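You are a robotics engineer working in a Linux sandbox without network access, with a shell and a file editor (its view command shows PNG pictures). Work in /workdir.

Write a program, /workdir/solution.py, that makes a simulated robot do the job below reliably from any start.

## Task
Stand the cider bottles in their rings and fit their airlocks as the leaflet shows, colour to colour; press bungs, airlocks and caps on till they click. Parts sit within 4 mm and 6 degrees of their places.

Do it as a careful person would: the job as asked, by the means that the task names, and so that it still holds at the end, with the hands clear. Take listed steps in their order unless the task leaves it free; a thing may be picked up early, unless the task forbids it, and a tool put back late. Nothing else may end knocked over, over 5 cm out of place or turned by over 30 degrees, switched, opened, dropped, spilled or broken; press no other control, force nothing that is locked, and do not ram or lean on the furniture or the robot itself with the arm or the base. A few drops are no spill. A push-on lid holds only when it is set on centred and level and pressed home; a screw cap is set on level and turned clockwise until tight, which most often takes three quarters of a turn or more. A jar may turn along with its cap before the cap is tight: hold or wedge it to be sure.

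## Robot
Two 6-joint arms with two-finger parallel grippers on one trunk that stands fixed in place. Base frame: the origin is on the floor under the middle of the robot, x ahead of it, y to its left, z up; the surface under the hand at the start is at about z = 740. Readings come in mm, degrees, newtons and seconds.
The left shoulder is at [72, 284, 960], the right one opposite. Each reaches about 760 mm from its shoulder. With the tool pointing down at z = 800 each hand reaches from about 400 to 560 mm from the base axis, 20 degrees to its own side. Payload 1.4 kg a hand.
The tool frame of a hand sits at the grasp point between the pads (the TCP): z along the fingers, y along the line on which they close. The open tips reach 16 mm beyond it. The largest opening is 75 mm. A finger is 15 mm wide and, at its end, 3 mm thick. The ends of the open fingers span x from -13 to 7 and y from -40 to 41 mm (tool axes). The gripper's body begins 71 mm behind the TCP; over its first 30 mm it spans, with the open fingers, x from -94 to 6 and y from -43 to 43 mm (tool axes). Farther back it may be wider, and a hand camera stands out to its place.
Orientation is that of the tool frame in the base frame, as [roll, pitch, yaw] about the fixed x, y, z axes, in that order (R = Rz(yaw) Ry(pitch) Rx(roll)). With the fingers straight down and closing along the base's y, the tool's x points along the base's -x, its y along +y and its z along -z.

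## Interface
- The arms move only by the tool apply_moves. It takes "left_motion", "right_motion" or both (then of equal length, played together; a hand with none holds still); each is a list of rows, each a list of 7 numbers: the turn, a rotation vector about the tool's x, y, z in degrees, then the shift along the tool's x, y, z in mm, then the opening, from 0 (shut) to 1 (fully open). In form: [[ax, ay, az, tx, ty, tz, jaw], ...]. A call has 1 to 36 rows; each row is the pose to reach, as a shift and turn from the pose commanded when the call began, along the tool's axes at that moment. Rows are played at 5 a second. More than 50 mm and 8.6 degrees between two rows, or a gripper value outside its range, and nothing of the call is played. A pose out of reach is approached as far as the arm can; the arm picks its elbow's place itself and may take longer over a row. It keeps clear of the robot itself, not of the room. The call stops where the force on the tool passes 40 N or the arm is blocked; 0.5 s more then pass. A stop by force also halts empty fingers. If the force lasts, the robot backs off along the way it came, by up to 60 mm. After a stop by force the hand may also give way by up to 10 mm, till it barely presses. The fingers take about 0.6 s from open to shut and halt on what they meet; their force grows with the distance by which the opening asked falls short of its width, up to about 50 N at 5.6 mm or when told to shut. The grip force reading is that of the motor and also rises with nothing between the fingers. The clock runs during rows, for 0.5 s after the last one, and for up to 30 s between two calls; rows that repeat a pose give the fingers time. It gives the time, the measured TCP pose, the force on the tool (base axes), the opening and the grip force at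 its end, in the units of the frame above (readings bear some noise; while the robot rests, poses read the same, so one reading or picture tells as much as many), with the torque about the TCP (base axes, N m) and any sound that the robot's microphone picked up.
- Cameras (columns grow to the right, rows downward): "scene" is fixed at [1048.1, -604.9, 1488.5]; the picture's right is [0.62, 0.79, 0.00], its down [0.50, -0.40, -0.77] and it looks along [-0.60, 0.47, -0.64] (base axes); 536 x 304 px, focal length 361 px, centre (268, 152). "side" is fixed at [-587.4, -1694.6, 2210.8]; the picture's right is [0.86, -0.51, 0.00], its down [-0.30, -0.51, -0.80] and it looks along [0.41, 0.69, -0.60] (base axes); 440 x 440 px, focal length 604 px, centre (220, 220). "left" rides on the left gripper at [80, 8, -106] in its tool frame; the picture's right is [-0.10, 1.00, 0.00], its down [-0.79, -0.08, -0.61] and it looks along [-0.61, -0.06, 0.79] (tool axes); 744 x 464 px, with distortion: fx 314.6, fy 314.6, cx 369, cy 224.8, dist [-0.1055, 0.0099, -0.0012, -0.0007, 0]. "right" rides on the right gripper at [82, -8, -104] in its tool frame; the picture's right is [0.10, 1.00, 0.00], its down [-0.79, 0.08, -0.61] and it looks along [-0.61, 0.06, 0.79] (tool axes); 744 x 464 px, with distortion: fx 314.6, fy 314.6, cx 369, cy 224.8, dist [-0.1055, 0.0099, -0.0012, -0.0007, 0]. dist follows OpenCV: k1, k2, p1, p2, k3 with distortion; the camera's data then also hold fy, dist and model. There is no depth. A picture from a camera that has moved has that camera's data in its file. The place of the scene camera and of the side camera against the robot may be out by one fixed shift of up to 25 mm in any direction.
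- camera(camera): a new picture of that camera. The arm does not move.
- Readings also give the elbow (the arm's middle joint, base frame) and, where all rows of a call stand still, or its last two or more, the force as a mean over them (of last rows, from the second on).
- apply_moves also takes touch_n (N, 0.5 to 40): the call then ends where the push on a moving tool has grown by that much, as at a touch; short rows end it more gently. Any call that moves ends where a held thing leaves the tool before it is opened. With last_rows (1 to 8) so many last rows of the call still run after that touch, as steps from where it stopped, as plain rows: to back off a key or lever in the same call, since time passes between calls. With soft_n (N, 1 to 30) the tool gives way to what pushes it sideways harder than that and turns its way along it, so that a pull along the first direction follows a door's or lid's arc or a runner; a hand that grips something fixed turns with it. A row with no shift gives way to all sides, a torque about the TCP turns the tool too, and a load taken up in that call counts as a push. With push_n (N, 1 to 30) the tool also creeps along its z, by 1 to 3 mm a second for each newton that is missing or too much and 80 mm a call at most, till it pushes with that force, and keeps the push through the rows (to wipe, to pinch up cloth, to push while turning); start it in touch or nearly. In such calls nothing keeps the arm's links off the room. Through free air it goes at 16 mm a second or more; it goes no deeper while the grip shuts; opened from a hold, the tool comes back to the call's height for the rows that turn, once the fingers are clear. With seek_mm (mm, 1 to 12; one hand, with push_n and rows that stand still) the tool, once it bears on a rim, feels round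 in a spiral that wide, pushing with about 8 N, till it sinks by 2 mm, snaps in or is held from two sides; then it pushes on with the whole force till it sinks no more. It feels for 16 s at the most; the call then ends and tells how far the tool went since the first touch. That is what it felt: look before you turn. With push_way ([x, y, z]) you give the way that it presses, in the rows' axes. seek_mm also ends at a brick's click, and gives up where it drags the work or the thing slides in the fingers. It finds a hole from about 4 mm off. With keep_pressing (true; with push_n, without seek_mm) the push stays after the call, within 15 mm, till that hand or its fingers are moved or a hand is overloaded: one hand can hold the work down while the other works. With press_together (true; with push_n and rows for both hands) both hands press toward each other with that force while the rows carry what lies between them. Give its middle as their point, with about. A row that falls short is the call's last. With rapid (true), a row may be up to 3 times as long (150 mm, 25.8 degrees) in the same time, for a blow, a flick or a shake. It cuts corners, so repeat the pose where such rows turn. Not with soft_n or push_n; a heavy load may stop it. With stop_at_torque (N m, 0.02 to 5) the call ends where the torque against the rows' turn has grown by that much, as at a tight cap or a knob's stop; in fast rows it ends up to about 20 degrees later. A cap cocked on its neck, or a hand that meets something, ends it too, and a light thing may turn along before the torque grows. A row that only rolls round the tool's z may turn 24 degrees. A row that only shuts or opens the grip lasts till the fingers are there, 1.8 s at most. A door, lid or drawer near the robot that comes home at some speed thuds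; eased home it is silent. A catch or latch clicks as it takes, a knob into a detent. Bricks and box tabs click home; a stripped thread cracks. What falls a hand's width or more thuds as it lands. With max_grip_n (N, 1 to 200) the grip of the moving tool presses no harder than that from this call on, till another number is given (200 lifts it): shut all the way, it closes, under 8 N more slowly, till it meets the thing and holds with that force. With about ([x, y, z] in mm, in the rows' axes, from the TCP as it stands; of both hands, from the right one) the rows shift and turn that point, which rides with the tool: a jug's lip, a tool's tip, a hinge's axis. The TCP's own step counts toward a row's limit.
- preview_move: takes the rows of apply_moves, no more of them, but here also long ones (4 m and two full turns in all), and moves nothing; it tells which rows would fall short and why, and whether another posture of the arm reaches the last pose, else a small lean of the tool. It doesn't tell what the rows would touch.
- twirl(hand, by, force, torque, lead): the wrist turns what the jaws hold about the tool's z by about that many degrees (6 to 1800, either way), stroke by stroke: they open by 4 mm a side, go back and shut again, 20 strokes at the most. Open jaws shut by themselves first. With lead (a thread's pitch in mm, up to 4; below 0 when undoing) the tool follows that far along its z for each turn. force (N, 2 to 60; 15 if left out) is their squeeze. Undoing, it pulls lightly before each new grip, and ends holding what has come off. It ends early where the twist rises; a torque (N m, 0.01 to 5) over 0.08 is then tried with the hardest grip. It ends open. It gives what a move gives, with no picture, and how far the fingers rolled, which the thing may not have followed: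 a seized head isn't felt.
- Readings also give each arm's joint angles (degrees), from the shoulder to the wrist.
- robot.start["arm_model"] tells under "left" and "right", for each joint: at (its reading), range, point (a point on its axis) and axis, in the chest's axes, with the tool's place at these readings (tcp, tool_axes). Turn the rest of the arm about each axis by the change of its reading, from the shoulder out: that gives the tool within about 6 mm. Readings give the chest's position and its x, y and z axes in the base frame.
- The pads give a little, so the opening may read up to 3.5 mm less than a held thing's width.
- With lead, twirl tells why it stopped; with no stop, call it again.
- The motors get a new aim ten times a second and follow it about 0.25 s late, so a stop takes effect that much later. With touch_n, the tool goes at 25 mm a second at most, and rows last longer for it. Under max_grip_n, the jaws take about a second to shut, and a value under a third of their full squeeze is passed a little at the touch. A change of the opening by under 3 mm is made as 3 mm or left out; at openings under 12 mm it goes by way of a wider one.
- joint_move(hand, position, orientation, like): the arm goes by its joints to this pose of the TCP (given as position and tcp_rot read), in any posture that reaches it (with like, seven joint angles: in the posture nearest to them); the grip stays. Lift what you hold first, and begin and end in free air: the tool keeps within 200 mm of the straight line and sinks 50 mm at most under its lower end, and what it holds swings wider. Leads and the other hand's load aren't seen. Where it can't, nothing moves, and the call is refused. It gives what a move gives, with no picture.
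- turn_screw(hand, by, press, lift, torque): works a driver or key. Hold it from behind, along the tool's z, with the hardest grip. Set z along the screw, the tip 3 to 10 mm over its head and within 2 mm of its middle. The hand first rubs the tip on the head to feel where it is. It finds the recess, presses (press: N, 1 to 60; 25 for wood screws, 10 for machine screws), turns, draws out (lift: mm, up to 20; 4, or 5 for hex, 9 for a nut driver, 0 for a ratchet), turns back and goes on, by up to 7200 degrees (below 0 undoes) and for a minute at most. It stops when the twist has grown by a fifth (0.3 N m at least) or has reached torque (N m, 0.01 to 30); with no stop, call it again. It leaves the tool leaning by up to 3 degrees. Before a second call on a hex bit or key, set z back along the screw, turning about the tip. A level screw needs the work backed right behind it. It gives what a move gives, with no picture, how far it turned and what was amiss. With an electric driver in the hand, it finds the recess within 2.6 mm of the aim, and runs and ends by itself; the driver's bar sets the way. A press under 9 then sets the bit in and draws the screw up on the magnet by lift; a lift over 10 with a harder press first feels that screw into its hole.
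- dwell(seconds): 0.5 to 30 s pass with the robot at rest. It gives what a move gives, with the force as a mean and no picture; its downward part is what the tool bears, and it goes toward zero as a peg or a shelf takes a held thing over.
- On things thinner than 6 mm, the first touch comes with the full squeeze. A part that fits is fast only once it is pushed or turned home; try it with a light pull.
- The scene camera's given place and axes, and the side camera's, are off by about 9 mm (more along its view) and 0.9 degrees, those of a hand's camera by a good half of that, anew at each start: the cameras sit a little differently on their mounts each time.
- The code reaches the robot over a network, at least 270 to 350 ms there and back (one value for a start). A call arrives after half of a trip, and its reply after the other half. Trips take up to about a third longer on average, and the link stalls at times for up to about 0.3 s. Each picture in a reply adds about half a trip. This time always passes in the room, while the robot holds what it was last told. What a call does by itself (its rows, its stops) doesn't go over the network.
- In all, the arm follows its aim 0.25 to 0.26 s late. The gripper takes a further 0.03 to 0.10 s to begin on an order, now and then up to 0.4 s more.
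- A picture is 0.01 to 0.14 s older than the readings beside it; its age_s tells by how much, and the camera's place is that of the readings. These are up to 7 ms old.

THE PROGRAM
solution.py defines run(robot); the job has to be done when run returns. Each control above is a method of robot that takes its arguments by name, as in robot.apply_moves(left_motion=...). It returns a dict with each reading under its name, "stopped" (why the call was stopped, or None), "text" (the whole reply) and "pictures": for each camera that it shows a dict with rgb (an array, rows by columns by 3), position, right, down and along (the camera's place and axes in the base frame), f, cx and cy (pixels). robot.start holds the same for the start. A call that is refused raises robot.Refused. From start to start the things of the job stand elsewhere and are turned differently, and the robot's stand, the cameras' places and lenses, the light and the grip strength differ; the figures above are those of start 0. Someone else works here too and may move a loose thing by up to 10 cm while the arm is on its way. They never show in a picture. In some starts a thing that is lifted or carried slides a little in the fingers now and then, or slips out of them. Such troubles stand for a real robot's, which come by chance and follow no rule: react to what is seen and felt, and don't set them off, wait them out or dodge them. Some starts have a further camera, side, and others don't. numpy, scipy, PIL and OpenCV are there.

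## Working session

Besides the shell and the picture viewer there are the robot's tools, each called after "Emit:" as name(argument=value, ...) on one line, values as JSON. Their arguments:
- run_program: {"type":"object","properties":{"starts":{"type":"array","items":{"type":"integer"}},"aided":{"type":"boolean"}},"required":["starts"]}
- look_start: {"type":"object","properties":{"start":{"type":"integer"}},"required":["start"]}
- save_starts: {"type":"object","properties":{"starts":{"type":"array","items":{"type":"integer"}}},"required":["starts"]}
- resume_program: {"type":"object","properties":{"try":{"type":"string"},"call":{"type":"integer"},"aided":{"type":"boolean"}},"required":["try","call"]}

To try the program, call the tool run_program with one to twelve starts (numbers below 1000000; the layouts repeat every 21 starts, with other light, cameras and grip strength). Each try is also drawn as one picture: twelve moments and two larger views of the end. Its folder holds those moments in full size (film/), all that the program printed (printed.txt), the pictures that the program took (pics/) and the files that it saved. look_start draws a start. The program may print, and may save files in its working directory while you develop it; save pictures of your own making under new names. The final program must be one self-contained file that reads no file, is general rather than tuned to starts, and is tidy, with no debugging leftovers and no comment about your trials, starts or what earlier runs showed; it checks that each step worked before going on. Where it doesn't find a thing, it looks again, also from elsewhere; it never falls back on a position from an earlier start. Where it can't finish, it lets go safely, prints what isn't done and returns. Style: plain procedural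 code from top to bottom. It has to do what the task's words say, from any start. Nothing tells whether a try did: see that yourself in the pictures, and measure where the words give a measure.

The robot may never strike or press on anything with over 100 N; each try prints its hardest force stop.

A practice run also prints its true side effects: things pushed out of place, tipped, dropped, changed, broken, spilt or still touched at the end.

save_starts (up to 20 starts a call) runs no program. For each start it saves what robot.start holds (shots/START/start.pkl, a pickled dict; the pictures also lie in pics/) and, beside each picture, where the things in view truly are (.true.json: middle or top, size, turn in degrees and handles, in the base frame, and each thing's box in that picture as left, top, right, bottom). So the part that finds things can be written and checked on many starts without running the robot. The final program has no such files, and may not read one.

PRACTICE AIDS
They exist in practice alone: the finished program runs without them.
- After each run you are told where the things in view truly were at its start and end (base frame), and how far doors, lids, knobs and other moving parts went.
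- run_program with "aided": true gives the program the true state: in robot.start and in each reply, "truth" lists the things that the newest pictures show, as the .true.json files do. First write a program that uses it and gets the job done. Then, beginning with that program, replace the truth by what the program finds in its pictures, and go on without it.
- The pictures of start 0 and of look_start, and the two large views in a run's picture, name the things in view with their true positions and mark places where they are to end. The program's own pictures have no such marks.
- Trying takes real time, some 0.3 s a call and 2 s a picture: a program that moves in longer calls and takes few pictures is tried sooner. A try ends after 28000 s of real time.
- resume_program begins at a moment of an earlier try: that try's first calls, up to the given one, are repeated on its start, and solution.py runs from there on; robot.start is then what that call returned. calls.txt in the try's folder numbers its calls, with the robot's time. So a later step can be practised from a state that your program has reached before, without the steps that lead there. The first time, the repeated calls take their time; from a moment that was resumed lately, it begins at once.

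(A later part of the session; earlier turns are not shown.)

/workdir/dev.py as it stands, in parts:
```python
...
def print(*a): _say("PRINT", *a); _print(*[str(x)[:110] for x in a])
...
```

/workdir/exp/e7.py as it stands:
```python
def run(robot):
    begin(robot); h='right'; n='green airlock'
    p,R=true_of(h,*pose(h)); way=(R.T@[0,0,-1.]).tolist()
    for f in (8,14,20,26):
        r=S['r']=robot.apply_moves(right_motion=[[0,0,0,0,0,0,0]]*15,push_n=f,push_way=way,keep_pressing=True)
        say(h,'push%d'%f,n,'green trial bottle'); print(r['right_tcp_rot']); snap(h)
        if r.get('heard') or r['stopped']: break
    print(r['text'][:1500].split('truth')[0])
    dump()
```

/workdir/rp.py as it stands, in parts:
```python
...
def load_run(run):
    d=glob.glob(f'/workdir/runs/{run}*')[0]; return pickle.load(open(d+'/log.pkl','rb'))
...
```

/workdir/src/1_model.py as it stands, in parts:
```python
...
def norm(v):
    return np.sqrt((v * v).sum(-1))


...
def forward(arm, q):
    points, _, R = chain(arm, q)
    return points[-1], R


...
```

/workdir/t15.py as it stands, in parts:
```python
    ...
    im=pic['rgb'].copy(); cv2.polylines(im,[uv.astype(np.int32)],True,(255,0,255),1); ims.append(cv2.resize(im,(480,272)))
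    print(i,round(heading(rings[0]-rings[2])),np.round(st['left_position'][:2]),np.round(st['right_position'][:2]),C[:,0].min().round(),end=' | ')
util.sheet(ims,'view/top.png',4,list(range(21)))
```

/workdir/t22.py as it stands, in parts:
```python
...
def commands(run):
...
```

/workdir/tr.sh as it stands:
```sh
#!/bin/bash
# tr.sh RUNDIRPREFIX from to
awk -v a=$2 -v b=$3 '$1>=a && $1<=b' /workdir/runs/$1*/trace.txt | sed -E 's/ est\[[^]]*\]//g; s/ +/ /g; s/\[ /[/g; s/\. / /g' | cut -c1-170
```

```bash
cd /workdir && for s in 128 129 131 132 133 135 136 137; do echo == $s; grep -E "PRINT|STOP.*stopped|pick|shows_float" runs/025_start$s/trace.txt | sed -E 's/ +/ /g; s/\[ /[/g; s/\. / /g' | awk '{ $2=""; print }' | cut -c1-150 | grep -E "PRINT|shows_float|flo-" | uniq -f1 | head -24; done
```

```text
== 128
71  pick flo-w [-4 16 0 0 33 22 0.]
317  PRINT red airlock: it has moved
402  PRINT green airlock: it lies badly in the fingers
462  PRINT green airlock: it does not go in
584  pick flo-w [14 24 0 0 33 22 0.]
606  shows_float True [[247.0, 246.0, 242.0], [213.0, 112.0, 92.0]]
606  pick flo-w [-27 24 0 0 33 22 0.]
631  shows_float True [[255.0, 255.0, 255.0], [125.0, 201.0, 120.0]]
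703  PRINT white float: not found
739  PRINT white float: no hand can get at it
741  PRINT Not fitted: red cap, green cap, blue cap, white float
== 129
532  pick flo-w [-19 28 0 0 33 22 0.]
602  PRINT white float: it does not go in
604  PRINT white float: no free place to put it down
== 131
136  pick flo-w [14 48 0 0 33 22 0.]
146  PRINT red bung: stopped in row 7 (right hand): the held thing left the tool; the commanded pose is now the measured one
452  pick flo-w [85 28 0 0 33 22 0.]
478  shows_float True [[241.0, 250.0, 254.0], [191.0, 93.0, 81.0]]
478  pick flo-w [-37 20 0 0 33 22 0.]
501  shows_float True [[249.0, 255.0, 254.0], [94.0, 159.0, 97.0]]
511  pick flo-w [66 24 0 0 33 22 0.]
514  PRINT white float: it is not where it was
567  PRINT white float: not found
576  pick flo-w [-22 24 0 0 33 22 0.]
580  PRINT white float: it is not where it was
641  PRINT white float: not found
658  PRINT white float: no hand can get at it
660  PRINT Not fitted: red cap, green cap, blue cap, white float
== 132
37  pick flo-w [25 46 0 0 33 22 0.]
46  PRINT white float: stopped in row 2 (right hand): the force on the tool passed its limit at 40 N (the readings are from after the stop); the comma
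48  pick flo-w [35 48 0 0 33 22 0.]
54  PRINT white float: stopped in row 1 (right hand): the force on the tool passed its limit at 40 N (the readings are from after the stop); the comma
55  pick flo-w [24 50 0 0 33 22 0.]
248  PRINT blue bung: it has moved
250  PRINT blue bung: it is not where it was
301  PRINT blue bung: not found
615  PRINT Not fitted: blue bung, red cap, green cap, blue cap, red airlock, green airlock, blue airlock, white float, white float, white float
== 133
251  PRINT green airlock: stopped in row 4 (right hand): the force on the tool passed its limit at 40 N (the readings are from after the stop); the co
254  PRINT green airlock: it has moved
274  PRINT blue airlock: stopped in row 1 (left hand): the force on the tool passed its limit at 40 N (the readings are from after the stop); the comm
473  pick flo-w [-36 46 0 0 33 22 0.]
550  PRINT white float: it does not go in
560  pick flo-w [56 -8 0 0 33 22 0.]
562  PRINT white float: it has moved
562  pick flo-w [-75 24 0 0 33 22 0.]
589  shows_float True [[235.0, 238.0, 236.0], [206.0, 109.0, 92.0]]
589  pick flo-w [43 42 0 0 33 22 0.]
618  shows_float True [[241.0, 247.0, 249.0], [91.0, 164.0, 96.0]]
618  pick flo-w [66 -12 0 0 33 22 0.]
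646  shows_float False [[89.0, 126.0, 184.0], [75.0, 107.0, 161.0]]
646  PRINT white float: it is not in its cup
706  PRINT white float: not found
712  PRINT white float: no hand can get at it
715  PRINT Not fitted: red cap, green cap, blue cap, white float
== 135
360  PRINT red airlock: the arm is off its course
446  pick flo-w [12 56 0 0 33 22 0.]
466  PRINT white float: stopped in row 1 (right hand): the arm was blocked (forearm on something outside); the commanded pose is now the measured one
468  PRINT white float: no free place to put it down
483  pick flo-w [68 38 0 0 33 22 0.]
505  pick flo-w [-29 28 0 0 33 22 0.]
529  shows_float True [[255.0, 254.0, 255.0], [228.0, 124.0, 114.0]]
529  pick flo-w [-57 32 0 0 33 22 0.]
554  shows_float True [[255.0, 255.0, 255.0], [107.0, 197.0, 124.0]]
554  pick flo-w [-41 38 0 0 33 22 0.]
588  shows_float False [[78.0, 114.0, 182.0], [88.0, 125.0, 189.0]]
588  PRINT white float: it is not in its cup
648  PRINT white float: the arm is off its course
706  pick flo-w [141 38 0 0 33 22 0.]
709  PRINT white float: it has moved
709  pick flo-w [111 42 0 0 33 22 0.]
711  PRINT white float: it is not where it was
713  PRINT Not fitted: red cap, green cap, blue cap, white float
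== 136
62  PRINT red airlock: no hand can get at it
415  pick flo-w [21 24 0 0 33 22 0.]
439  shows_float True [[242.0, 253.0, 255.0], [202.0, 106.0, 90.0]]
439  pick flo-w [4 20 0 0 33 22 0.]
461  shows_float True [[220.0, 232.0, 236.0], [96.0, 166.0, 102.0]]
461  pick flo-w [-60 20 0 0 33 22 0.]
485  shows_float True [[225.0, 235.0, 243.0], [96.0, 132.0, 180.0]]
545  PRINT blue cap: it does not go in
646  PRINT red cap: it sits askew
734  PRINT All three bottles are fitted.
== 137
361  PRINT red airlock: it has moved
447  pick flo-w [-56 50 0 0 33 22 0.]
472  shows_float True [[247.0, 255.0, 255.0], [222.0, 123.0, 110.0]]
472  pick flo-w [36 38 0 0 33 22 0.]
497  shows_float True [[255.0, 255.0, 255.0], [124.0, 200.0, 129.0]]
497  pick flo-w [-42 32 0 0 33 22 0.]
520  shows_float True [[255.0, 255.0, 255.0], [125.0, 167.0, 219.0]]
661  PRINT All three bottles are fitted.
```

```bash
cd /workdir && ./tr.sh 025_start129 528 606; cat t20.py rp.py off.py
```

```text
529 937.1 HEARD/STOP snap None
530 939.5 push_until_click True
531 941.2 set_jaws w53.8 f0.0
532 943.2 pick flo-w [-19 28 0 0 33 22 0.]
535 948.9 look flo-w[0.96 n71 s1.1] t0 err[-2 -0.2 -0.3] t0
537 951.5 look flo-w[0.98 n87 s1.5] t0 err[-2 -0.4 -0.4] t0
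539 954.8 settle miss[-0.1 0.4 -0.6] trim[-0.1 0.5 0 -0.5 0 0 ]
540 957.8 set_jaws w20.8 f15.9
541 960.1 insert left bot-r 
542 960.1 look flo-w[0.97 n87 s1.6] t1 err[-1 -1.2 -0.3] t0
545 966.2 look flo-w[0.84 n76 s1.1] t1 err[-1.5 -0.1 0.6] t1 | bot-r[0.97 n84 s1.3] t1 err[-1.9 0.8 1.8] t0
547 968.4 look flo-w[0.83 n75 s0.8] t0 err[-1 -0.3 1.1] t2 | bot-r[0.92 n67 s1.9] t0 err[-1.5 0.5 1.7] t0
548 970.6 settle miss[-0.7 0.2 0.6] trim[0 0 0 0 0 0.]
549 971.8 dip True [-0.8 0.3 -3.7]
551 974.1 look flo-w[0.62 n56 s4.2] t23 err[11.5 -2.9 10.3] t2 | bot-r[0.90 n95 s1.1] t0 err[-1.6 0.6 1.7] t0
553 977.0 look flo-w[0.57 n51 s1.8] t1 err[6.7 -2.2 14.8] t24 | bot-r[0.73 n62 s1.1] t0 err[-1.6 0.6 1.8] t0
554 979.2 settle miss[-0.2 -0 1.8] trim[0 0 0 0 0 0.]
555 980.4 dip False [2.7 0.8 -1.2]
557 981.9 look flo-w[0.54 n49 s2.2] t1 err[6.2 -1.8 15.1] t25 | bot-r[0.77 n63 s1.6] t0 err[-1.5 0.5 1.8] t0
560 986.1 settle miss[0.7 -0.4 1.1] trim[-0.3 -0 -0 0.9 -0.5 -0.2]
561 987.4 dip False [0.5 0.3 -0.3]
563 989.0 look flo-w[0.52 n47 s1.4] t1 err[6.1 -1.7 15.2] t23 | bot-r[0.80 n72 s1.2] t0 err[-2.5 0.5 1.8] t0
568 995.4 settle miss[-0 -0.2 0.4] trim[-0.1 0.1 0.2 -0.2 -0.1 -0.2]
569 996.7 dip False [5.9 -2.3 -0.3]
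571 998.1 look flo-w[0.54 n49 s0.9] t0 err[6.8 -1.7 15.7] t21 | bot-r[0.72 n61 s1.6] t0 err[-2.4 0.5 1.8] t0
573 1001.4 settle miss[0.4 -0.9 -0 ] trim[0.1 0 0.3 -0 0.1 -0.1]
574 1002.6 dip True [2.7 2.1 -2.2]
576 1004.9 look flo-w[0.68 n61 s2.1] t2 err[-0.3 0.4 23.9] t16 | bot-r[0.84 n86 s2.0] t0 err[-2.5 0.5 0.8] t0
578 1007.0 look flo-w[0.59 n53 s3.9] t3 err[-1.2 -0.7 22.4] t16 | bot-r[0.67 n59 s2.4] t0 err[-2.5 0.5 1.8] t0
581 1011.1 settle miss[-0.6 0.4 -0.5] trim[-0.1 -0.1 0.2 -0.7 0.2 -0.1]
582 1012.3 dip False [2.9 -3.2 1 ]
584 1013.8 look flo-w[0.53 n48 s1.7] t0 err[-0.6 -0.9 23.7] t15 | bot-r[0.70 n48 s0.7] t0 err[-2.5 0.5 1.8] t0
588 1019.1 settle miss[0.5 -0.1 1.5] trim[0 -0.1 0.2 0.4 0.4 -0.1]
589 1020.4 dip True [-4.8 0.2 -2.1]
591 1022.9 look flo-w[0.77 n58 s2.3] t24 err[0 -0.6 32.5] t11 | bot-r[0.78 n78 s1.8] t0 err[-2.5 0.5 0.8] t1
593 1026.0 look flo-w[0.72 n65 s2.5] t1 err[11 -2.2 30.6] t12 | bot-r[0.57 n54 s2.8] t0 err[-13.4 3.2 -1.2] t5
595 1028.1 look flo-w[0.68 n61 s2.6] t3 err[10.7 -2.3 32 ] t12 | bot-r[0.54 n63 s2.7] t0 err[-11.4 2.7 -2.2] t9
601 1035.5 settle miss[1.1 0.5 1.1] trim[-0 0.3 0.3 3.1 0 0 ]
602 1036.8 dip False [14.7 -2.1 1.4]
602 1036.8 PRINT white float: it does not go in
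602 1036.8 recover 
603 1038.4 put_down left 
604 1038.4 look flo-w[0.62 n56 s1.7] t1 err[7.9 -2 31.4] t3
604 1038.4 PRINT white float: no free place to put it down
604 1038.4 recover 
605 1040.8 put_down left 
606 1040.8 look flo-w[0.61 n55 s1.6] t4 err[9.4 -2.1 30.5] t6
606 1040.8 PRINT white float: no free place to put it down
606 1040.8 recover 
606 1040.8 put_down left 
from rp import *
start,LOG=load_run(sys.argv[1]); N=list(map(int,sys.argv[2:]))
ims=[]
for n in N:
    im=pic_of(LOG[n-1])['rgb']; ims.append(cv2.resize(im[0:330,250:490],None,fx=1.6,fy=1.6,interpolation=cv2.INTER_CUBIC))
util.sheet(ims,'view/a.png',4,N)
from off import *
import off
def load_run(run):
    d=glob.glob(f'/workdir/runs/{run}*')[0]; return pickle.load(open(d+'/log.pkl','rb'))
def pic_of(entry):
    (k,p),=entry[1]['pictures'].items(); return dict(p,rgb=cv2.imdecode(p['rgb'],cv2.IMREAD_UNCHANGED))
def state(run,n,LOG):
    vars(world).update(pickle.load(open(f'/tmp/w_{run}_{n}.pkl','rb')))
    for x in world.things: x.squash=getattr(x,"squash",0)
    (h,p),=LOG[n-1][1]['pictures'].items(); arm=world.arms[h=='right']
    v=make_view(arm,pic_of(LOG[n-1])); let_play(arm,v.q); place_camera(v); mark_hidden(v); return v
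if __name__=='__main__':
    start,LOG=load_run(sys.argv[1]); n=list(map(int,sys.argv[2:]))
    util.sheet([pic_of(LOG[k-1])['rgb'] for k in n],'view/a.png',2,n)
import sys, glob, time, pickle
import util
for f in sorted(glob.glob('/workdir/src/[0-9]_*.py')): exec(compile(open(f).read(),f,'exec'))
np.set_printoptions(precision=2,suppress=True,linewidth=190)
def views_of(L):
    V=[]
    for l in L:
        take_readings(l['r']); V.append(make_view(world.arms[l['hand']=='right'],l['pic']))
    return V
def true_things(T):
    out=[]
    for t in T:
        w=t['name'].split(); kind=w[-1]; colour={'float':'white','rack':'yellow'}.get(kind,w[0]); c=np.array(t['centre'],float)
        if kind=='airlock': R=turn(Z*(t['yaw']+90))@turn(Y*-t['tilt']); p=c-41*R[:,2]
        else: R=turn(Z*t['yaw']); p=c.copy(); p[2]=t['foot_top_z'][0]
        out.append((kind,colour,p,R))
    return out
def draw(view,lines,scale=1):
    im=cv2.resize(view.lens['rgb'].astype(np.uint8),None,fx=scale,fy=scale,interpolation=cv2.INTER_CUBIC)
    for px,col in lines:
        for u,v in px: cv2.circle(im,(int((u+.5)*scale),int((v+.5)*scale)),0 if scale<2 else 1,col,-1)
    return im
def anchor(i,kinds=('bung','cap','bottle','airlock','float')):
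    T=true_things(util.truth(i)); used=[]
    for k,c,p,R in T:
        if k not in kinds: continue
        t=next((t for t in world.things if t.kind==k and t.colour==c and t.pose is None),None)
        if t is not None and not any(u==(k,c) and norm(p-q)<5 for u,q in used): assume(t,(p,R),[.3,.3,.3,.3,.3,.3]); used.append(((k,c),p))
def overlay(view,scale=1,things=None):
    place_camera(view); mark_hidden(view); lines=[]
    for t in things or world.things:
        if t.pose:
            l=outline(view,t,pose_in(view,t))
            if len(l.points):
                o,f=edge_offsets(view,t.colour,l,2); g=f&(abs(o)<1)
                lines+=[(l.pixels[g],(255,255,0)),(l.pixels[~g],(255,0,255))]
    im=draw(view,lines,scale)
    for c in cv2.findContours(view.behind_hand,cv2.RETR_LIST,cv2.CHAIN_APPROX_NONE)[0]: cv2.polylines(im,[c*scale],True,(0,255,255))
    return im
def load_map(i):
    world.arms,world.things,world.cov,world.leaflet=pickle.load(open(f'/workdir/maps/{i}.pkl','rb'))
    for k,c,p,R in true_things(util.truth(i)):
        if k in('cap','bottle') and the(k,c).pose is None: the(k,c).pose=(p,R)

def survey_world(i):
    L=util.survey(i); new_world(Record(start=dict(L[0]['r'],pictures={h:next(l['pic'] for l in L if l['hand']==h) for h in('left','right')}),Refused=ValueError)); return L
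```

```bash
cd /workdir && python t20.py 025_start129 542 545 547 551 553 557 576 591
```

```text
(no output)
```

View /workdir/view/a.png

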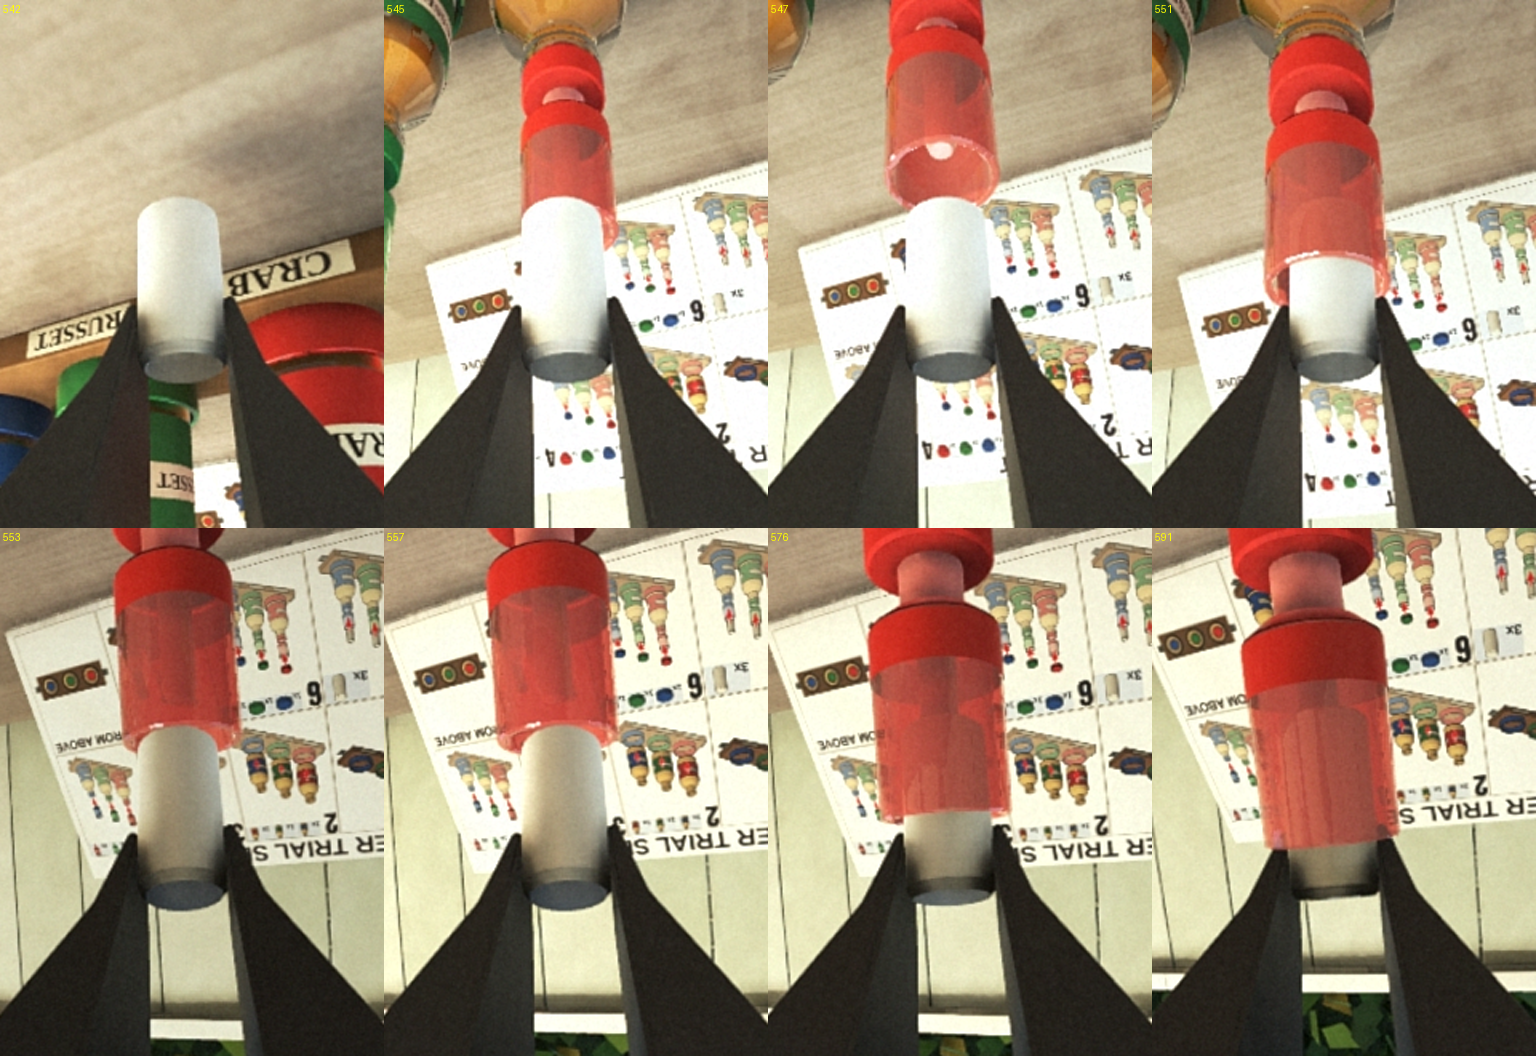

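```bash
cd /workdir && ./tr.sh 025_start131 134 160; echo; ./tr.sh 025_start132 35 70; python - <<'E'
from rp import *
start,LOG=load_run('025_start131')
for n in (144,145,146):
    r=LOG[n-1][1]; print(n,len(LOG[n-1][0].get('right_motion',[])),r['text'][:100].replace('\n',' '), r['right_position'],r['right_gripper_width'],r['right_finger_force'])
start,LOG=load_run('025_start132')
for n in range(42,56):
    r=LOG[n-1][1]; print(n,len(LOG[n-1][0].get('right_motion',[])), r.get('right_position'),r.get('right_contact_force'),r.get('right_joint angles'),r.get('right_gripper_width'))
E
```

```text
134 275.7 set_jaws w53.6 f0.0
136 277.4 look bot-b[0.85 n52 s2.0] t1 err[1.3 1.6 1 ] t0
136 277.4 pick flo-w [14 48 0 0 33 22 0.]
140 291.3 look flo-w[1.00 n84 s3.1] t0 err[0.7 0.8 0.6] t0
142 294.1 look flo-w[0.94 n85 s2.8] t0 err[1.7 0.9 0.5] t0
144 297.6 settle miss[-0.3 0.3 -0 ] trim[0 0.5 -0.8 0.6 0.1 0.2]
145 300.5 set_jaws w21.4 f15.2
146 304.1 HEARD/STOP None stopped in row 7 (right hand): the held thing left the tool; the commanded pose is now the measured one
146 304.1 PRINT red bung: stopped in row 7 (right hand): the held thing left the tool; the commanded pose is now the measured one
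146 304.1 recover 
147 305.8 set_jaws w20.0 f0.1
147 305.8 pick bun-r [38 56 0 0 20 34 6.]
149 308.4 look bun-r[1.00 n74 s1.2] t0 err[2.3 2.4 -0.7] t0
151 311.2 look bun-r[0.70 n57 s1.6] t0 err[2 3 -0.7] t0
155 316.7 settle miss[-0.8 -0.5 -2 ] trim[0 -0.5 1.3 -0.5 0.2 0.1]
156 319.8 set_jaws w28.8 f11.3
157 322.4 put_down right 
158 322.4 look bun-r[0.88 n70 s1.9] t2 err[1.9 3.7 -0 ] t0

 37 77.6 locate rin-r True 
 37 77.6 locate rin-g True 
 37 77.6 locate rin-b True 
 37 77.6 locate bot-r True t0 err[-2.8 1 0.6] t0
 37 77.6 locate bot-g True t0 err[-1.6 0.6 0.8] t0
 37 77.6 locate bot-b True t1 err[-2.5 1 0.7] t0
 37 77.6 locate air-r True t90 err[1.9 1.5 -0.3] t90
 37 77.6 locate air-g True t92 err[3.5 0.5 0.3] t90
 37 77.6 locate air-b True t93 err[2.3 2.6 0.7] t90
 37 77.6 locate rac-y True t0 err[1.6 1.7 -0 ] t0
 37 77.6 locate flo-w True t0 err[-0.8 1.8 0.2] t0
 37 77.6 locate flo-w True t0 err[-0.3 1.2 0.2] t0
 37 77.6 locate flo-w True t0 err[-0.3 -0.1 0.1] t0
 37 77.6 pick flo-w [25 46 0 0 33 22 0.]
 39 96.3 look flo-w[1.00 n78 s1.8] t0 err[1.2 0.5 0.1] t0
 41 99.0 look flo-w[0.86 n76 s2.6] t0 err[0.7 1.1 -0 ] t0
 45 104.5 settle miss[-2.7 -1.3 -2.8] trim[-0 0.7 -1.4 0.8 -0.2 -0.1]
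 46 107.1 HEARD/STOP None stopped in row 2 (right hand): the force on the tool passed its limit at 40 N (the readings are from after the stop); the commanded pose is now 
 46 107.1 PRINT white float: stopped in row 2 (right hand): the force on the tool passed its limit at 40 N (the readings are from after the stop); the commanded pose is n
 46 107.1 recover 
 47 108.8 set_jaws w39.9 f0.1
 48 110.4 pick flo-w [35 48 0 0 33 22 0.]
 50 112.5 look flo-w[1.00 n80 s2.0] t0 err[2.3 1.3 -0 ] t0
 52 115.5 look flo-w[0.89 n80 s2.9] t0 err[2 2.8 -0.1] t0
 54 119.0 HEARD/STOP None stopped in row 1 (right hand): the force on the tool passed its limit at 40 N (the readings are from after the stop); the commanded pose is now 
 54 119.0 PRINT white float: stopped in row 1 (right hand): the force on the tool passed its limit at 40 N (the readings are from after the stop); the commanded pose is n
 54 119.0 recover 
 55 120.7 pick flo-w [24 50 0 0 33 22 0.]
 57 122.7 look flo-w[1.00 n87 s2.6] t0 err[3 1.7 -0.1] t0
 59 125.5 look flo-w[0.90 n81 s1.9] t0 err[3.1 1.9 -0.1] t0
 63 131.1 settle miss[-0.1 0.4 -1 ] trim[-0.1 0.9 0.3 1 -0.2 -0 ]
 64 133.9 set_jaws w20.8 f9.8
 65 136.3 put_down right 
 66 136.3 locate flo-w False true[[599.0, 64.0, 762.0], [695.0, -11.0, 798.0], [610.0, -109.0, 762.0]]
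 66 136.3 look flo-w[0.78 n70 s4.0] t1 err[2.7 3.2 0.6] t0
 69 148.8 locate flo-w False true[[599.0, 64.0, 762.0], [355.0, 111.0, 792.0], [610.0, -109.0, 762.0]]
 69 148.8 look flo-w[0.92 n83 s2.0] t2 err[-1 2.3 -0.9] t2
144 1 t: 297.6 left_position: [265.2, 441.4, 1101.4] left_tcp_rot: [178.3, 27.6, -148.2] left_contact_forc [715.1, -129.7, 784.5] 42.0 0.1
145 3 t: 300.5 left_position: [265.2, 441.4, 1101.4] left_tcp_rot: [178.3, 27.6, -148.2] left_contact_forc [715.5, -130.2, 783.7] 21.4 15.2
146 7 t: 304.1 left_position: [265.4, 441.7, 1101.6] left_tcp_rot: [178.3, 27.6, -148.2] left_contact_forc [713.9, -130.4, 816.3] 0.0 44.2
42 4 [692.6, 2.0, 818.2] [-3.7, -1.7, 8.8] [26.3, 80.0, 0.0, 26.4, 19.4, 93.2, 0.0] 42.0
43 1 [679.7, -3.5, 788.9] [-4.9, -3.0, 0.6] [26.3, 81.8, 0.0, 26.4, 22.2, 93.0, 0.2] 42.0
44 1 [679.3, -3.2, 787.2] [4.1, 1.5, -1.7] [26.3, 81.8, 0.0, 26.9, 21.8, 93.0, 0.3] 42.0
45 1 [682.1, -2.6, 795.3] [4.7, 2.3, -1.3] [26.2, 81.0, 0.0, 27.1, 21.5, 92.9, 0.2] 42.0
46 3 [687.2, -0.5, 796.5] [-0.9, -1.1, -2.2] [26.2, 81.8, 0.0, 26.1, 20.1, 93.0, 0.2] 19.9
47 3 [688.2, 0.1, 801.6] [3.7, 1.0, -1.0] [26.2, 81.0, 0.0, 26.9, 19.5, 93.0, 0.2] 39.9
48 4 [675.2, -6.8, 828.7] [6.3, 3.8, -1.6] [26.2, 71.4, 0.0, 39.6, 17.4, 92.9, 0.2] 39.9
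49 5 [663.9, -19.1, 862.3] [-6.0, -2.8, 0.0] [24.0, 61.5, 0.0, 52.6, 12.7, 84.0, -8.0] 42.9
50 0 None None None None
51 7 [686.9, -6.1, 826.0] [-4.8, -2.3, 1.6] [24.2, 74.1, 0.0, 36.4, 15.8, 84.1, -7.9] 42.9
52 0 None None None None
53 4 [696.2, 2.9, 812.2] [-3.7, -1.6, 1.7] [24.6, 82.9, 0.0, 22.2, 20.3, 84.3, -7.8] 42.9
54 1 [693.2, 0.4, 800.3] [-14.8, -6.9, -3.7] [24.5, 81.5, 0.0, 27.3, 17.2, 84.4, -8.0] 42.9
55 4 [685.0, -5.6, 834.1] [6.2, 2.9, -0.2] [24.4, 71.7, 0.0, 39.9, 13.9, 84.3, -8.0] 42.9
```

```bash
cd /workdir && ./tr.sh 025_start132 238 252; cat t23.py; python t23.py 025_start132 39 46 | cut -c1-200; python rp.py 025_start132 246 248 250
```

```text
243 445.8 HEARD/STOP snap None
244 448.5 push_until_click True
245 450.0 pick bun-b [-7 16 0 0 20 34 0.]
248 459.9 locate bun-b True t0 err[1.5 1.1 0 ] t0
248 459.9 look bun-b[1.00 n77 s0.3] t0 err[1.5 1.1 0 ] t0
248 459.9 PRINT blue bung: it has moved
248 459.9 recover 
248 459.9 pick bun-b [-25 16 0 0 20 34 0.]
250 463.3 locate bun-b False true[[398.0, -423.0, 756.0]]
250 463.3 look bun-b UNSEEN[0.37 n25 s1.2] t0 err[17.5 28.2 -3 ] t90
250 463.3 PRINT blue bung: it is not where it was
250 463.3 recover 
250 463.3 search bun-b 
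from t22 import *
run=sys.argv[1]; a,b=map(int,sys.argv[2:4]); C=commands(run); start,LOG=load_run(run)
for c in C:
    if a<=c.n<=b:
        r=LOG[c.n-1][1]; print(c.n,len(c.Q)-1,c.Q[-1].round(1),c.q.round(1),(forward(c.arm,c.q)[0]-forward(c.arm,c.Q[-1])[0]).round(1),c.f,[l for l in r['text'].split('\n') if ':' not in l[:45]][:2])
40 6 [26.2 73.5 37.8 17.7  2.8  0.2] [26.3 73.4 37.8 17.4  3.4 -0. ] [1.2 0.5 2.1] [-4.7, -2.7, 0.8] ["right joints allow a turn about the tool's z of: [120.0, -120.0]"]
42 4 [26.3 81.5 25.8 21.6  3.   0.1] [26.3 80.  26.3 19.4  3.3  0. ] [ 8.2  3.4 20.1] [-3.7, -1.7, 8.8] ["right joints allow a turn about the tool's z of: [120.0, -120.0]"]
43 1 [26.3 82.6 25.5 23.   2.8  0.2] [26.3 81.7 26.7 22.1  3.   0.2] [1.5 0.5 4.5] [-4.9, -3.0, 0.6] ["right joints allow a turn about the tool's z of: [120.0, -120.0]"]
44 1 [26.3 82.4 24.9 22.7  2.9  0.2] [26.3 81.9 26.6 22.1  3.   0.3] [-2.2 -0.7 -3.6] [4.1, 1.5, -1.7] ["right joints allow a turn about the tool's z of: [120.0, -120.0]"]
45 1 [26.2 82.2 24.4 22.3  2.9  0.1] [26.2 81.3 26.5 21.8  2.8  0.2] [-2.9 -1.3 -3.2] [4.7, 2.3, -1.3] ["right joints allow a turn about the tool's z of: [120.0, -120.0]"]
46 3 [26.2 82.2 24.4 22.3  2.9  0.1] [26.2 81.9 26.1 20.1  3.   0.2] [ 2.2  0.8 -2. ] [-0.9, -1.1, -2.2] ["right joints allow a turn about the tool's z of: [120.0, -120.0]"]Traceback (most recent call last):
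  File "/workdir/rp.py", line 14, in <module>
    util.sheet([pic_of(LOG[k-1])['rgb'] for k in n],'view/a.png',2,n)
                ~~~~~~^^^^^^^^^^
  File "/workdir/rp.py", line 6, in pic_of
    (k,p),=entry[1]['pictures'].items(); return dict(p,rgb=cv2.imdecode(p['rgb'],cv2.IMREAD_UNCHANGED))
    ^^^^^^
ValueError: not enough values to unpack (expected 1, got 0)
```

View /workdir/view/a.png

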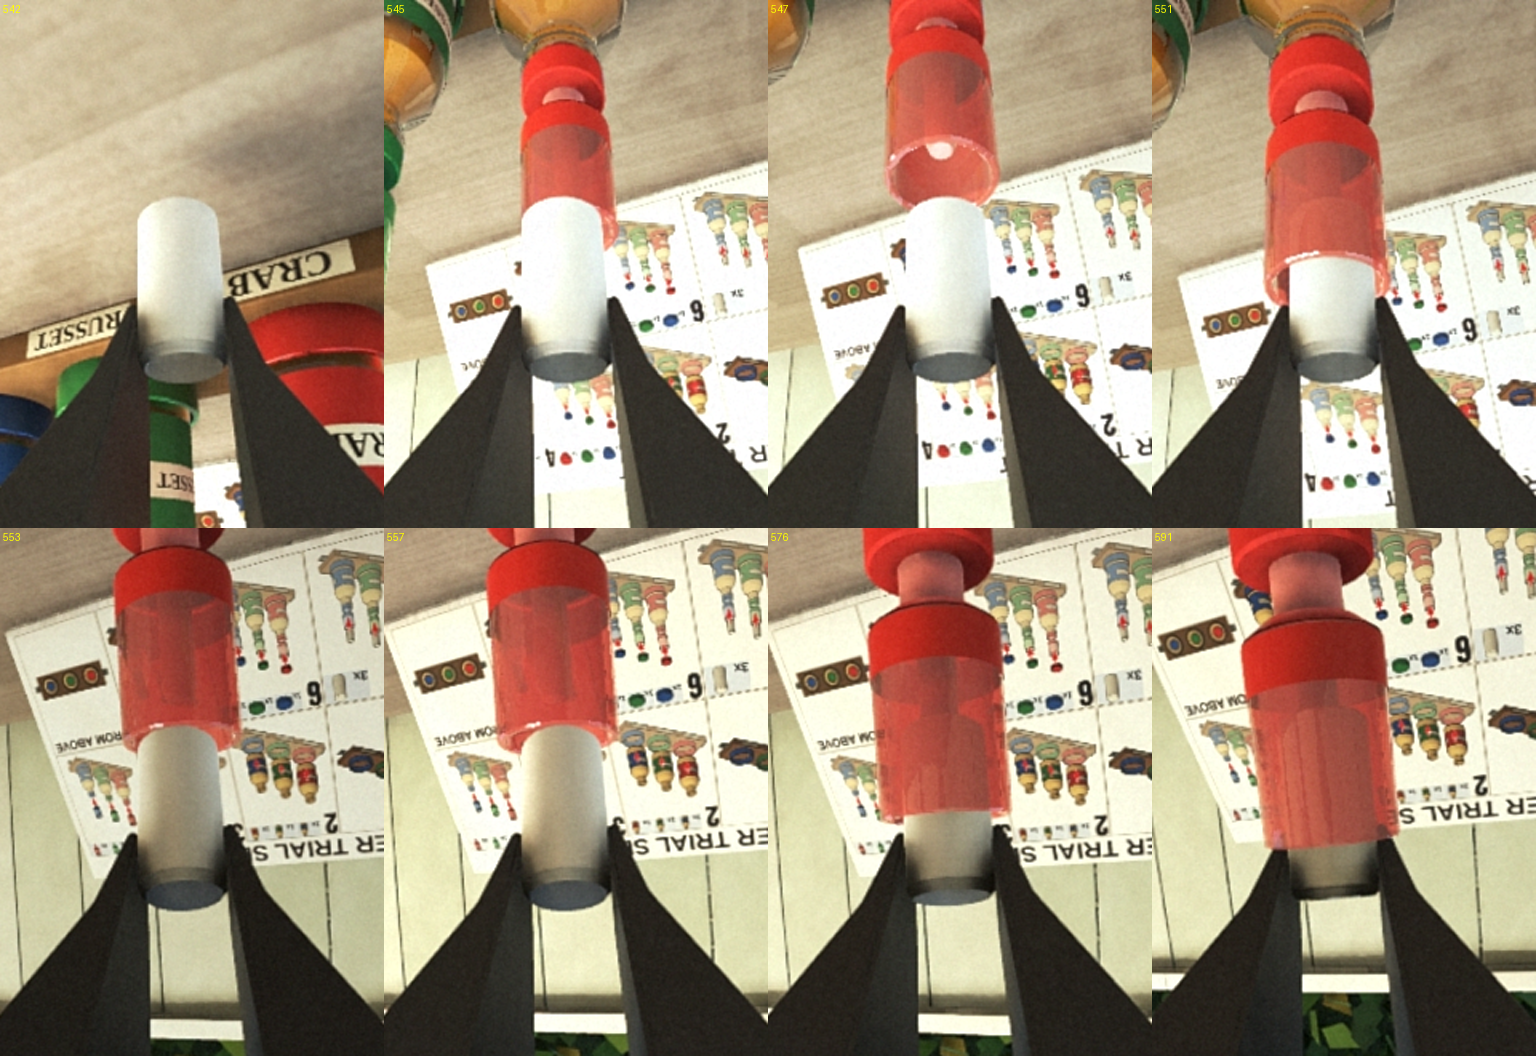

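```bash
cd /workdir && python rp.py 025_start132 248 250 && python t23.py 025_start132 245 250 | cut -c1-130; cat t22.py
```

```text
245 3 [-25.5  43.6  49.5  67.8  -0.5   2.1] [-25.6  43.2  50.4  67.3  -0.9   2.1] [-1.1  0.3 -0.6] [-1.3, 1.0, -0.7] ["left joints
246 22 [ 32.4 -14.4  90.2  75.6  -2.5   1.2] [ 32.1 -14.1  90.   75.4  -2.8   1.1] [2.  0.7 0.3] [1.3, 0.8, 1.1] ["left joints all
247 16 [ -5.4  21.3 109.2  32.7   4.    0.2] [ -6.1  20.8 113.3  24.2   1.4   0.2] [11.5  1.8 -9.7] [-0.3, 0.4, -0.2] ["right join
249 6 [-13.   17.5 113.7  31.9   7.4   9.5] [-13.7  17.7 117.9  22.9   4.    9.5] [ 11.8   2.9 -14.4] [2.4, -0.8, -0.6] ["right jo
from rp import *
def commands(run):
    start,LOG=load_run(run); new_world(Record(start=start)); cmd={a.name:a.reading for a in world.arms}; out=[]
    for n,(kw,r) in enumerate(LOG,1):
        for a in world.arms:
            rows=kw.get(a.name+'_motion')
            if rows:
                P=[compose(cmd[a.name],(np.array(x[3:6]),turn(x[:3]))) for x in rows]
                Q=np.array([inverse(a,*cmd[a.name])]+[inverse(a,*p) for p in P]); q0=read_joints(a); cmd[a.name]=P[-1]; take_readings(r)
                out.append(Record(n=n,arm=a,Q=Q,q0=q0,q=read_joints(a),w=a.width,f=r[a.name+'_contact_force'],jaw=rows[-1][6]))
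    return out
if __name__=='__main__':
    C=commands(sys.argv[1])
    A=[];B=[]
    for j in range(6):
        a=[];b=[]
        for nm,col in(('left',(255,0,0)),('right',(0,0,255))):
            D=[c for c in C if c.arm.name==nm]
            dq=np.array([c.q[j]-c.q0[j] for c in D]); e=np.array([c.Q[-1,j]-c.q[j] for c in D]); tq=np.array([weight_torques(c.arm,c.q)[j] for c in D])
            a.append((np.arcsinh(dq*5),e,col)); b+=[(tq[dq>1],e[dq>1],(0,150,0)),(tq[dq<-1],e[dq<-1],(200,0,200))]
        A.append(util.scatter(a,(-7,7),(-1.6,1.6),(260,330))); B.append(util.scatter(b,(-2,16) if j in(1,2) else (-2,2),(-1.6,1.6),(260,330)))
    util.sheet(A+B,'view/a.png',6)
```

View /workdir/view/a.png

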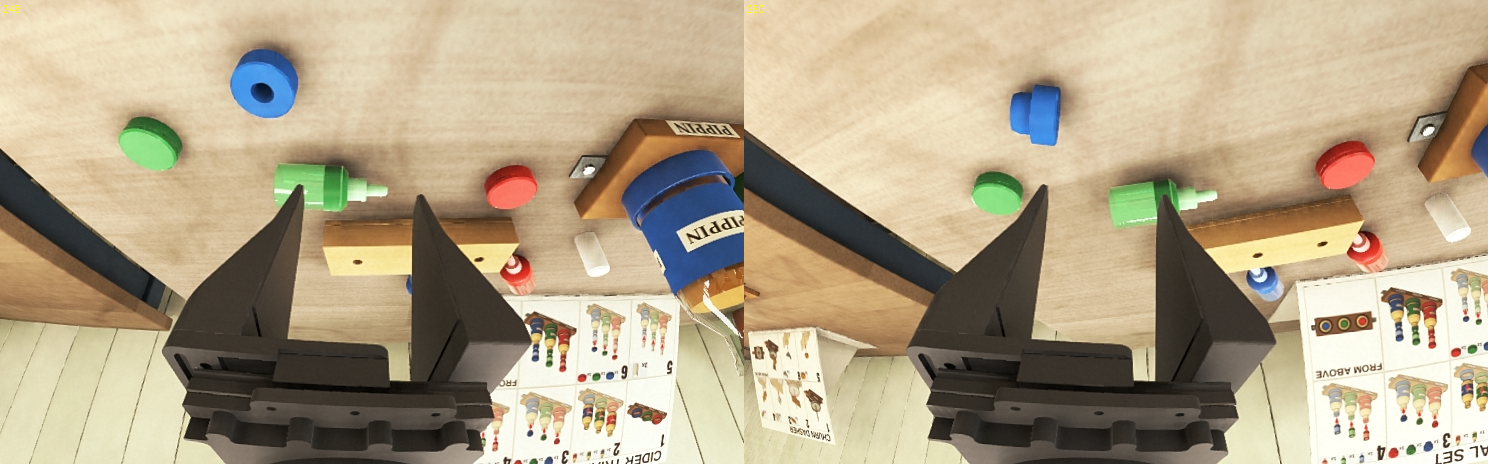

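```bash
cd /workdir && ./tr.sh 025_start133 243 280 | cut -c1-140; echo; ./tr.sh 025_start135 352 366| cut -c1-140; ./tr.sh 025_start135 446 470| cut -c1-140; python - <<'E'
from rp import *
def show(run,a,b,h):
    start,LOG=load_run(run)
    for n in range(a,b+1):
        kw,r=LOG[n-1]
        if kw.get(h+'_motion'): print(n,len(kw[h+'_motion']), r[h+'_position'],r[h+'_contact_force'],r[h+'_joint angles'],r[h+'_gripper_width'],(r['stopped'] or '')[:20])
show('025_start133',246,253,'right');show('025_start133',268,275,'left');show('025_start135',357,363,'left');show('025_start135',357,363,'right');show('025_start135',460,467,'right')
E
```

```text
243 469.1 HEARD/STOP snap None
244 471.7 push_until_click True
245 473.2 pick air-g [67 42 0 0 72 34 0.]
248 483.9 look air-g[0.91 n90 s2.0] t91 err[1.5 -0.4 -0.3] t90
250 486.8 locate rac-y True t0 err[3.1 -0 -0.5] t0
250 486.8 look air-g[0.54 n62 s3.1] t91 err[3 -0.7 -0.2] t90
251 489.9 HEARD/STOP None stopped in row 4 (right hand): the force on the tool passed its limit at 40 N (the readings are from after the sto
251 489.9 PRINT green airlock: stopped in row 4 (right hand): the force on the tool passed its limit at 40 N (the readings are from after th
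251 489.9 recover 
252 491.7 pick air-g [53 46 10 -15 72 34 0.]
254 494.3 locate air-g True t90 err[2.6 -2.2 -0.4] t90
254 494.3 locate rac-y True t0 err[0.8 -2.5 0 ] t0
254 494.3 look air-g[0.21 n16 s1.4] t90 err[2.6 -2.2 -0.4] t90
254 494.3 PRINT green airlock: it has moved
254 494.3 recover 
254 494.3 pick air-b [296 40 0 15 42 34 0.]
258 511.0 look air-b[0.94 n91 s3.5] t89 err[2.8 -0.5 -1.2] t90
260 514.2 locate rac-y False true[[547.0, 46.0, 755.0]]
260 514.2 look air-b[0.91 n87 s2.4] t89 err[3.6 -0.5 -1.1] t90
264 519.9 settle miss[0.2 -0.4 1.2] trim[-0.2 0.1 -0 -0 -0.1 0.1]
265 523.2 set_jaws w33.6 f14.3
266 525.5 put_down left 
267 525.5 look air-b[0.93 n84 s4.2] t90 err[1.8 1.5 0.5] t90
271 540.3 look air-b[0.88 n79 s1.2] t91 err[-1 4.1 1.3] t91
272 542.7 settle miss[-0.4 -0.9 1.2] trim[0 0 0 0 0 0.]
274 545.7 HEARD/STOP None stopped in row 1 (left hand): the force on the tool passed its limit at 40 N (the readings are from after the stop
274 545.7 PRINT blue airlock: stopped in row 1 (left hand): the force on the tool passed its limit at 40 N (the readings are from after the 
274 545.7 recover 
275 547.4 pick air-r [8 16 0 0 42 34 0.]
279 560.1 look air-r[0.75 n76 s1.3] t91 err[0.3 -1.5 -0.8] t90

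352 660.0 look air-r[0.86 n100 s1.1] t90 err[-0.5 1 -0.7] t91
353 662.3 settle miss[0.7 0.8 1.2] trim[0 0 0 0 0 0.]
355 665.8 set_jaws w52.0 f0.0
356 667.6 pick air-r [21 -24 0 0 42 34 0.]
360 683.0 PRINT red airlock: the arm is off its course
360 683.0 recover 
361 684.7 pick air-r [21 -16 0 0 42 34 0.]
362 686.5 PRINT red airlock: the arm is off its course
362 686.5 recover 
362 686.5 pick air-b [308 -24 0 0 42 34 0.]
365 696.1 look air-b[0.93 n110 s1.0] t90 err[2.1 0.1 -0.5] t90
446 835.5 pick flo-w [12 56 0 0 33 22 0.]
450 848.4 look flo-w[0.93 n79 s2.7] t0 err[4.4 3 -0.1] t0
452 851.0 look flo-w[0.75 n67 s2.0] t0 err[6 3.7 -0.3] t0
455 855.4 settle miss[0.4 0.7 0.7] trim[-0.1 0.4 -0.9 0.6 -0.4 -0.2]
456 858.2 set_jaws w20.7 f15.1
457 860.5 put_down right 
458 860.5 look flo-w[0.81 n73 s2.7] t2 err[5.3 3.9 0.5] t0
462 874.7 look flo-w[0.92 n83 s3.2] t90 err[-1.7 -0.5 -2.9] t88
466 880.8 HEARD/STOP None stopped in row 1 (right hand): the arm was blocked (forearm on something outside); the commanded pose is now the m
466 880.8 PRINT white float: stopped in row 1 (right hand): the arm was blocked (forearm on something outside); the commanded pose is now th
466 880.8 recover 
467 882.4 put_down right 
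468 882.4 look flo-w[0.91 n82 s1.6] t90 err[-1.9 0.5 -2.1] t88
468 882.4 PRINT white float: no free place to put it down
468 882.4 recover 
468 882.4 put_down right 
469 882.4 look flo-w[0.91 n82 s1.4] t90 err[-1.8 0.5 -1.8] t88
469 882.4 PRINT white float: no free place to put it down
469 882.4 recover 
469 882.4 put_down right 
470 882.4 look flo-w[0.91 n82 s1.3] t90 err[-1.7 0.6 -1.5] t88
470 882.4 PRINT white float: no free place to put it down
470 882.4 recover 
470 882.4 put_down right 
247 31 [612.0, 13.9, 842.5] [-3.6, -1.0, 0.0] [24.5, 64.6, 0.0, 46.2, 28.2, 62.2, -31.4] 42.8 
249 6 [619.0, 29.8, 800.4] [-3.7, -2.0, -0.3] [25.6, 73.5, 0.0, 38.3, 27.2, 62.7, -30.6] 42.8 
251 4 [638.3, 42.2, 798.4] [-3.3, -0.9, -1.7] [25.6, 77.8, 0.0, 32.8, 23.0, 62.3, -28.5] 42.8 stopped in row 4 (ri
252 4 [636.2, 31.0, 834.9] [4.1, 2.0, -0.1] [24.8, 69.1, 0.0, 42.8, 20.3, 62.1, -29.5] 42.8 
253 7 [613.1, 11.2, 852.3] [2.6, 1.5, -0.4] [23.2, 58.4, 0.0, 60.4, 12.2, 62.8, -11.6] 58.8 
268 16 [662.2, 272.5, 1027.6] [3.7, 0.1, 1.0] [2.9, 54.3, 0.0, 23.2, 56.6, 90.6, -1.1] 33.6 
269 22 [310.3, 546.8, 956.7] [1.0, 0.5, -0.1] [-44.4, -8.0, 0.0, 123.8, 24.0, 89.7, -2.9] 33.6 
270 10 [250.7, 593.8, 785.8] [0.3, -0.9, 1.1] [-56.8, 16.9, 0.0, 145.1, -21.9, 89.6, -3.3] 33.6 
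272 4 [250.0, 593.8, 766.4] [-0.2, -1.7, 1.5] [-56.9, 21.8, 0.0, 146.0, -27.9, 89.5, -3.3] 33.6 
273 5 [249.8, 593.9, 759.5] [-3.2, -5.6, 11.6] [-56.9, 23.5, 0.0, 146.0, -29.5, 89.5, -3.3] 33.6 
274 3 [253.0, 592.0, 759.9] [-0.9, -1.0, 2.5] [-56.9, 23.5, 0.0, 146.1, -29.9, 88.4, -2.9] 52.2 stopped in row 1 (le
275 4 [246.7, 586.2, 787.6] [0.7, 0.6, -0.6] [-56.9, 15.0, 0.0, 147.4, -22.7, 89.2, -3.1] 53.6 
359 17 [278.6, 182.0, 875.1] [-0.7, 1.0, 0.5] [14.8, 27.4, 0.0, 104.5, 70.5, 78.0, 33.3] 53.4 
360 5 [342.5, 148.9, 824.8] [-0.1, 0.5, 6.2] [17.0, 40.9, 0.0, 92.1, 63.1, 77.2, 35.3] 53.4 
361 4 [329.5, 158.0, 853.0] [-0.7, 0.4, -0.6] [16.2, 40.4, 0.0, 88.7, 73.0, 77.2, 34.8] 53.4 
362 4 [296.9, 161.2, 827.5] [1.5, 0.2, -0.9] [19.0, 35.7, 0.0, 101.9, 63.0, 80.6, 38.7] 53.4 
363 19 [270.5, 438.1, 1096.4] [-1.6, -1.1, -2.1] [-31.2, -13.1, 0.0, 89.9, 77.0, 93.8, 2.8] 53.4 
357 5 [281.2, 102.8, 841.2] [1.3, 2.4, -0.4] [60.5, 44.1, 0.0, 74.4, 50.8, 97.6, 39.4] 52.0 
358 31 [268.2, -440.5, 1096.2] [0.3, 0.3, 0.1] [-33.7, -13.9, 0.0, 90.7, 76.3, 91.0, 1.9] 52.0 
460 16 [332.5, -7.8, 950.3] [-0.4, -0.1, 0.3] [56.7, 21.4, 0.0, 88.0, 61.3, 127.5, 75.3] 20.7 
461 19 [320.9, 140.2, 789.2] [-2.8, -1.0, 1.1] [44.8, 72.4, 0.0, 45.9, 66.2, 56.3, 82.7] 20.7 
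463 4 [326.7, 150.9, 777.1] [-1.6, 1.0, 3.5] [45.1, 73.1, 0.0, 47.3, 60.2, 56.2, 83.8] 20.7 
464 1 [327.5, 150.3, 775.2] [-3.6, 1.1, 5.9] [45.0, 73.8, 0.0, 46.2, 61.0, 56.1, 83.7] 20.7 
465 1 [326.4, 147.6, 773.3] [-3.0, 3.8, 6.1] [44.8, 73.3, 0.0, 47.9, 60.1, 55.9, 83.7] 20.7 
466 1 [329.3, 154.3, 778.1] [-1.0, 0.3, 1.2] [45.1, 73.4, 0.0, 46.5, 59.6, 55.7, 83.6] 20.7 stopped in row 1 (ri
467 4 [330.9, 141.6, 800.3] [0.2, 0.4, -0.7] [44.0, 71.7, 0.0, 45.0, 66.2, 55.8, 82.5] 20.7 
```

```bash
cd /workdir && cat > t26.py <<'E'
from t22 import *
rows=[]
for s in (128,129,131,132,133,135,136,137):
    run=f'025_start{s}'; start,LOG=load_run(run); C=commands(run)
    stop=next((n for n,(kw,r) in enumerate(LOG,1) if r.get('stopped') or 'out of reach' in r.get('text','')),1e9)
    for c in C:
        if c.n<=stop and len(c.Q)>3:
            e=forward(c.arm,c.q)[0]-forward(c.arm,c.Q[-1])[0]
            if norm(e)>9: rows.append((s,c.n,len(c.Q)-1,c.Q[-1].round(0),(c.q-c.Q[-1]).round(1),e.round(0),c.f,round(c.w)))
print(len(rows))
for r in rows:
    if r[-1]<28 or r[-1]>36: print(*r)
E
python t26.py | sed -E 's/ +/ /g; s/\. / /g' | head -60
```

```text
147
129 575 7 [-12 -0 116 12 1 -1.] [ 0 -0.4 -0.2 -2.5 0.5 -0 ] [ 8 -3 12.] [-0.2, 0.3, 2.8] 21
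129 590 8 [-13 -2 124 -1 -0 -1.] [ 0.1 -0.2 -0.7 -1.7 -0.4 0.2] [ 8 0 13.] [-1.7, 0.3, 5.1] 21
129 596 4 [-13 12 90 44 0 -1.] [ 0.2 -0.2 -0.1 -2.2 0.2 0.2] [ 9 -1 6.] [0.9, -0.7, 1.6] 21
132 42 4 [26 82 26 22 3 0.] [ 0 -1.5 0.5 -2.1 0.3 -0.1] [ 8 3 20.] [-3.7, -1.7, 8.8] 42
133 251 4 [ 26 81 28 30 -26 -29.] [-0.4 -2.7 4.4 -6.6 -1.3 0.9] [12 5 17.] [-3.3, -0.9, -1.7] 43
135 360 5 [-17 42 93 67 13 -35.] [-0.1 -1 -1.2 -3.4 -0.1 0 ] [20 -7 1.] [-0.1, 0.5, 6.2] 53
135 463 4 [ 45 74 47 63 -34 84.] [ 0.6 -1.1 -0.2 -2.8 0.2 0.1] [ 5 12 9.] [-1.6, 1.0, 3.5] 21
```

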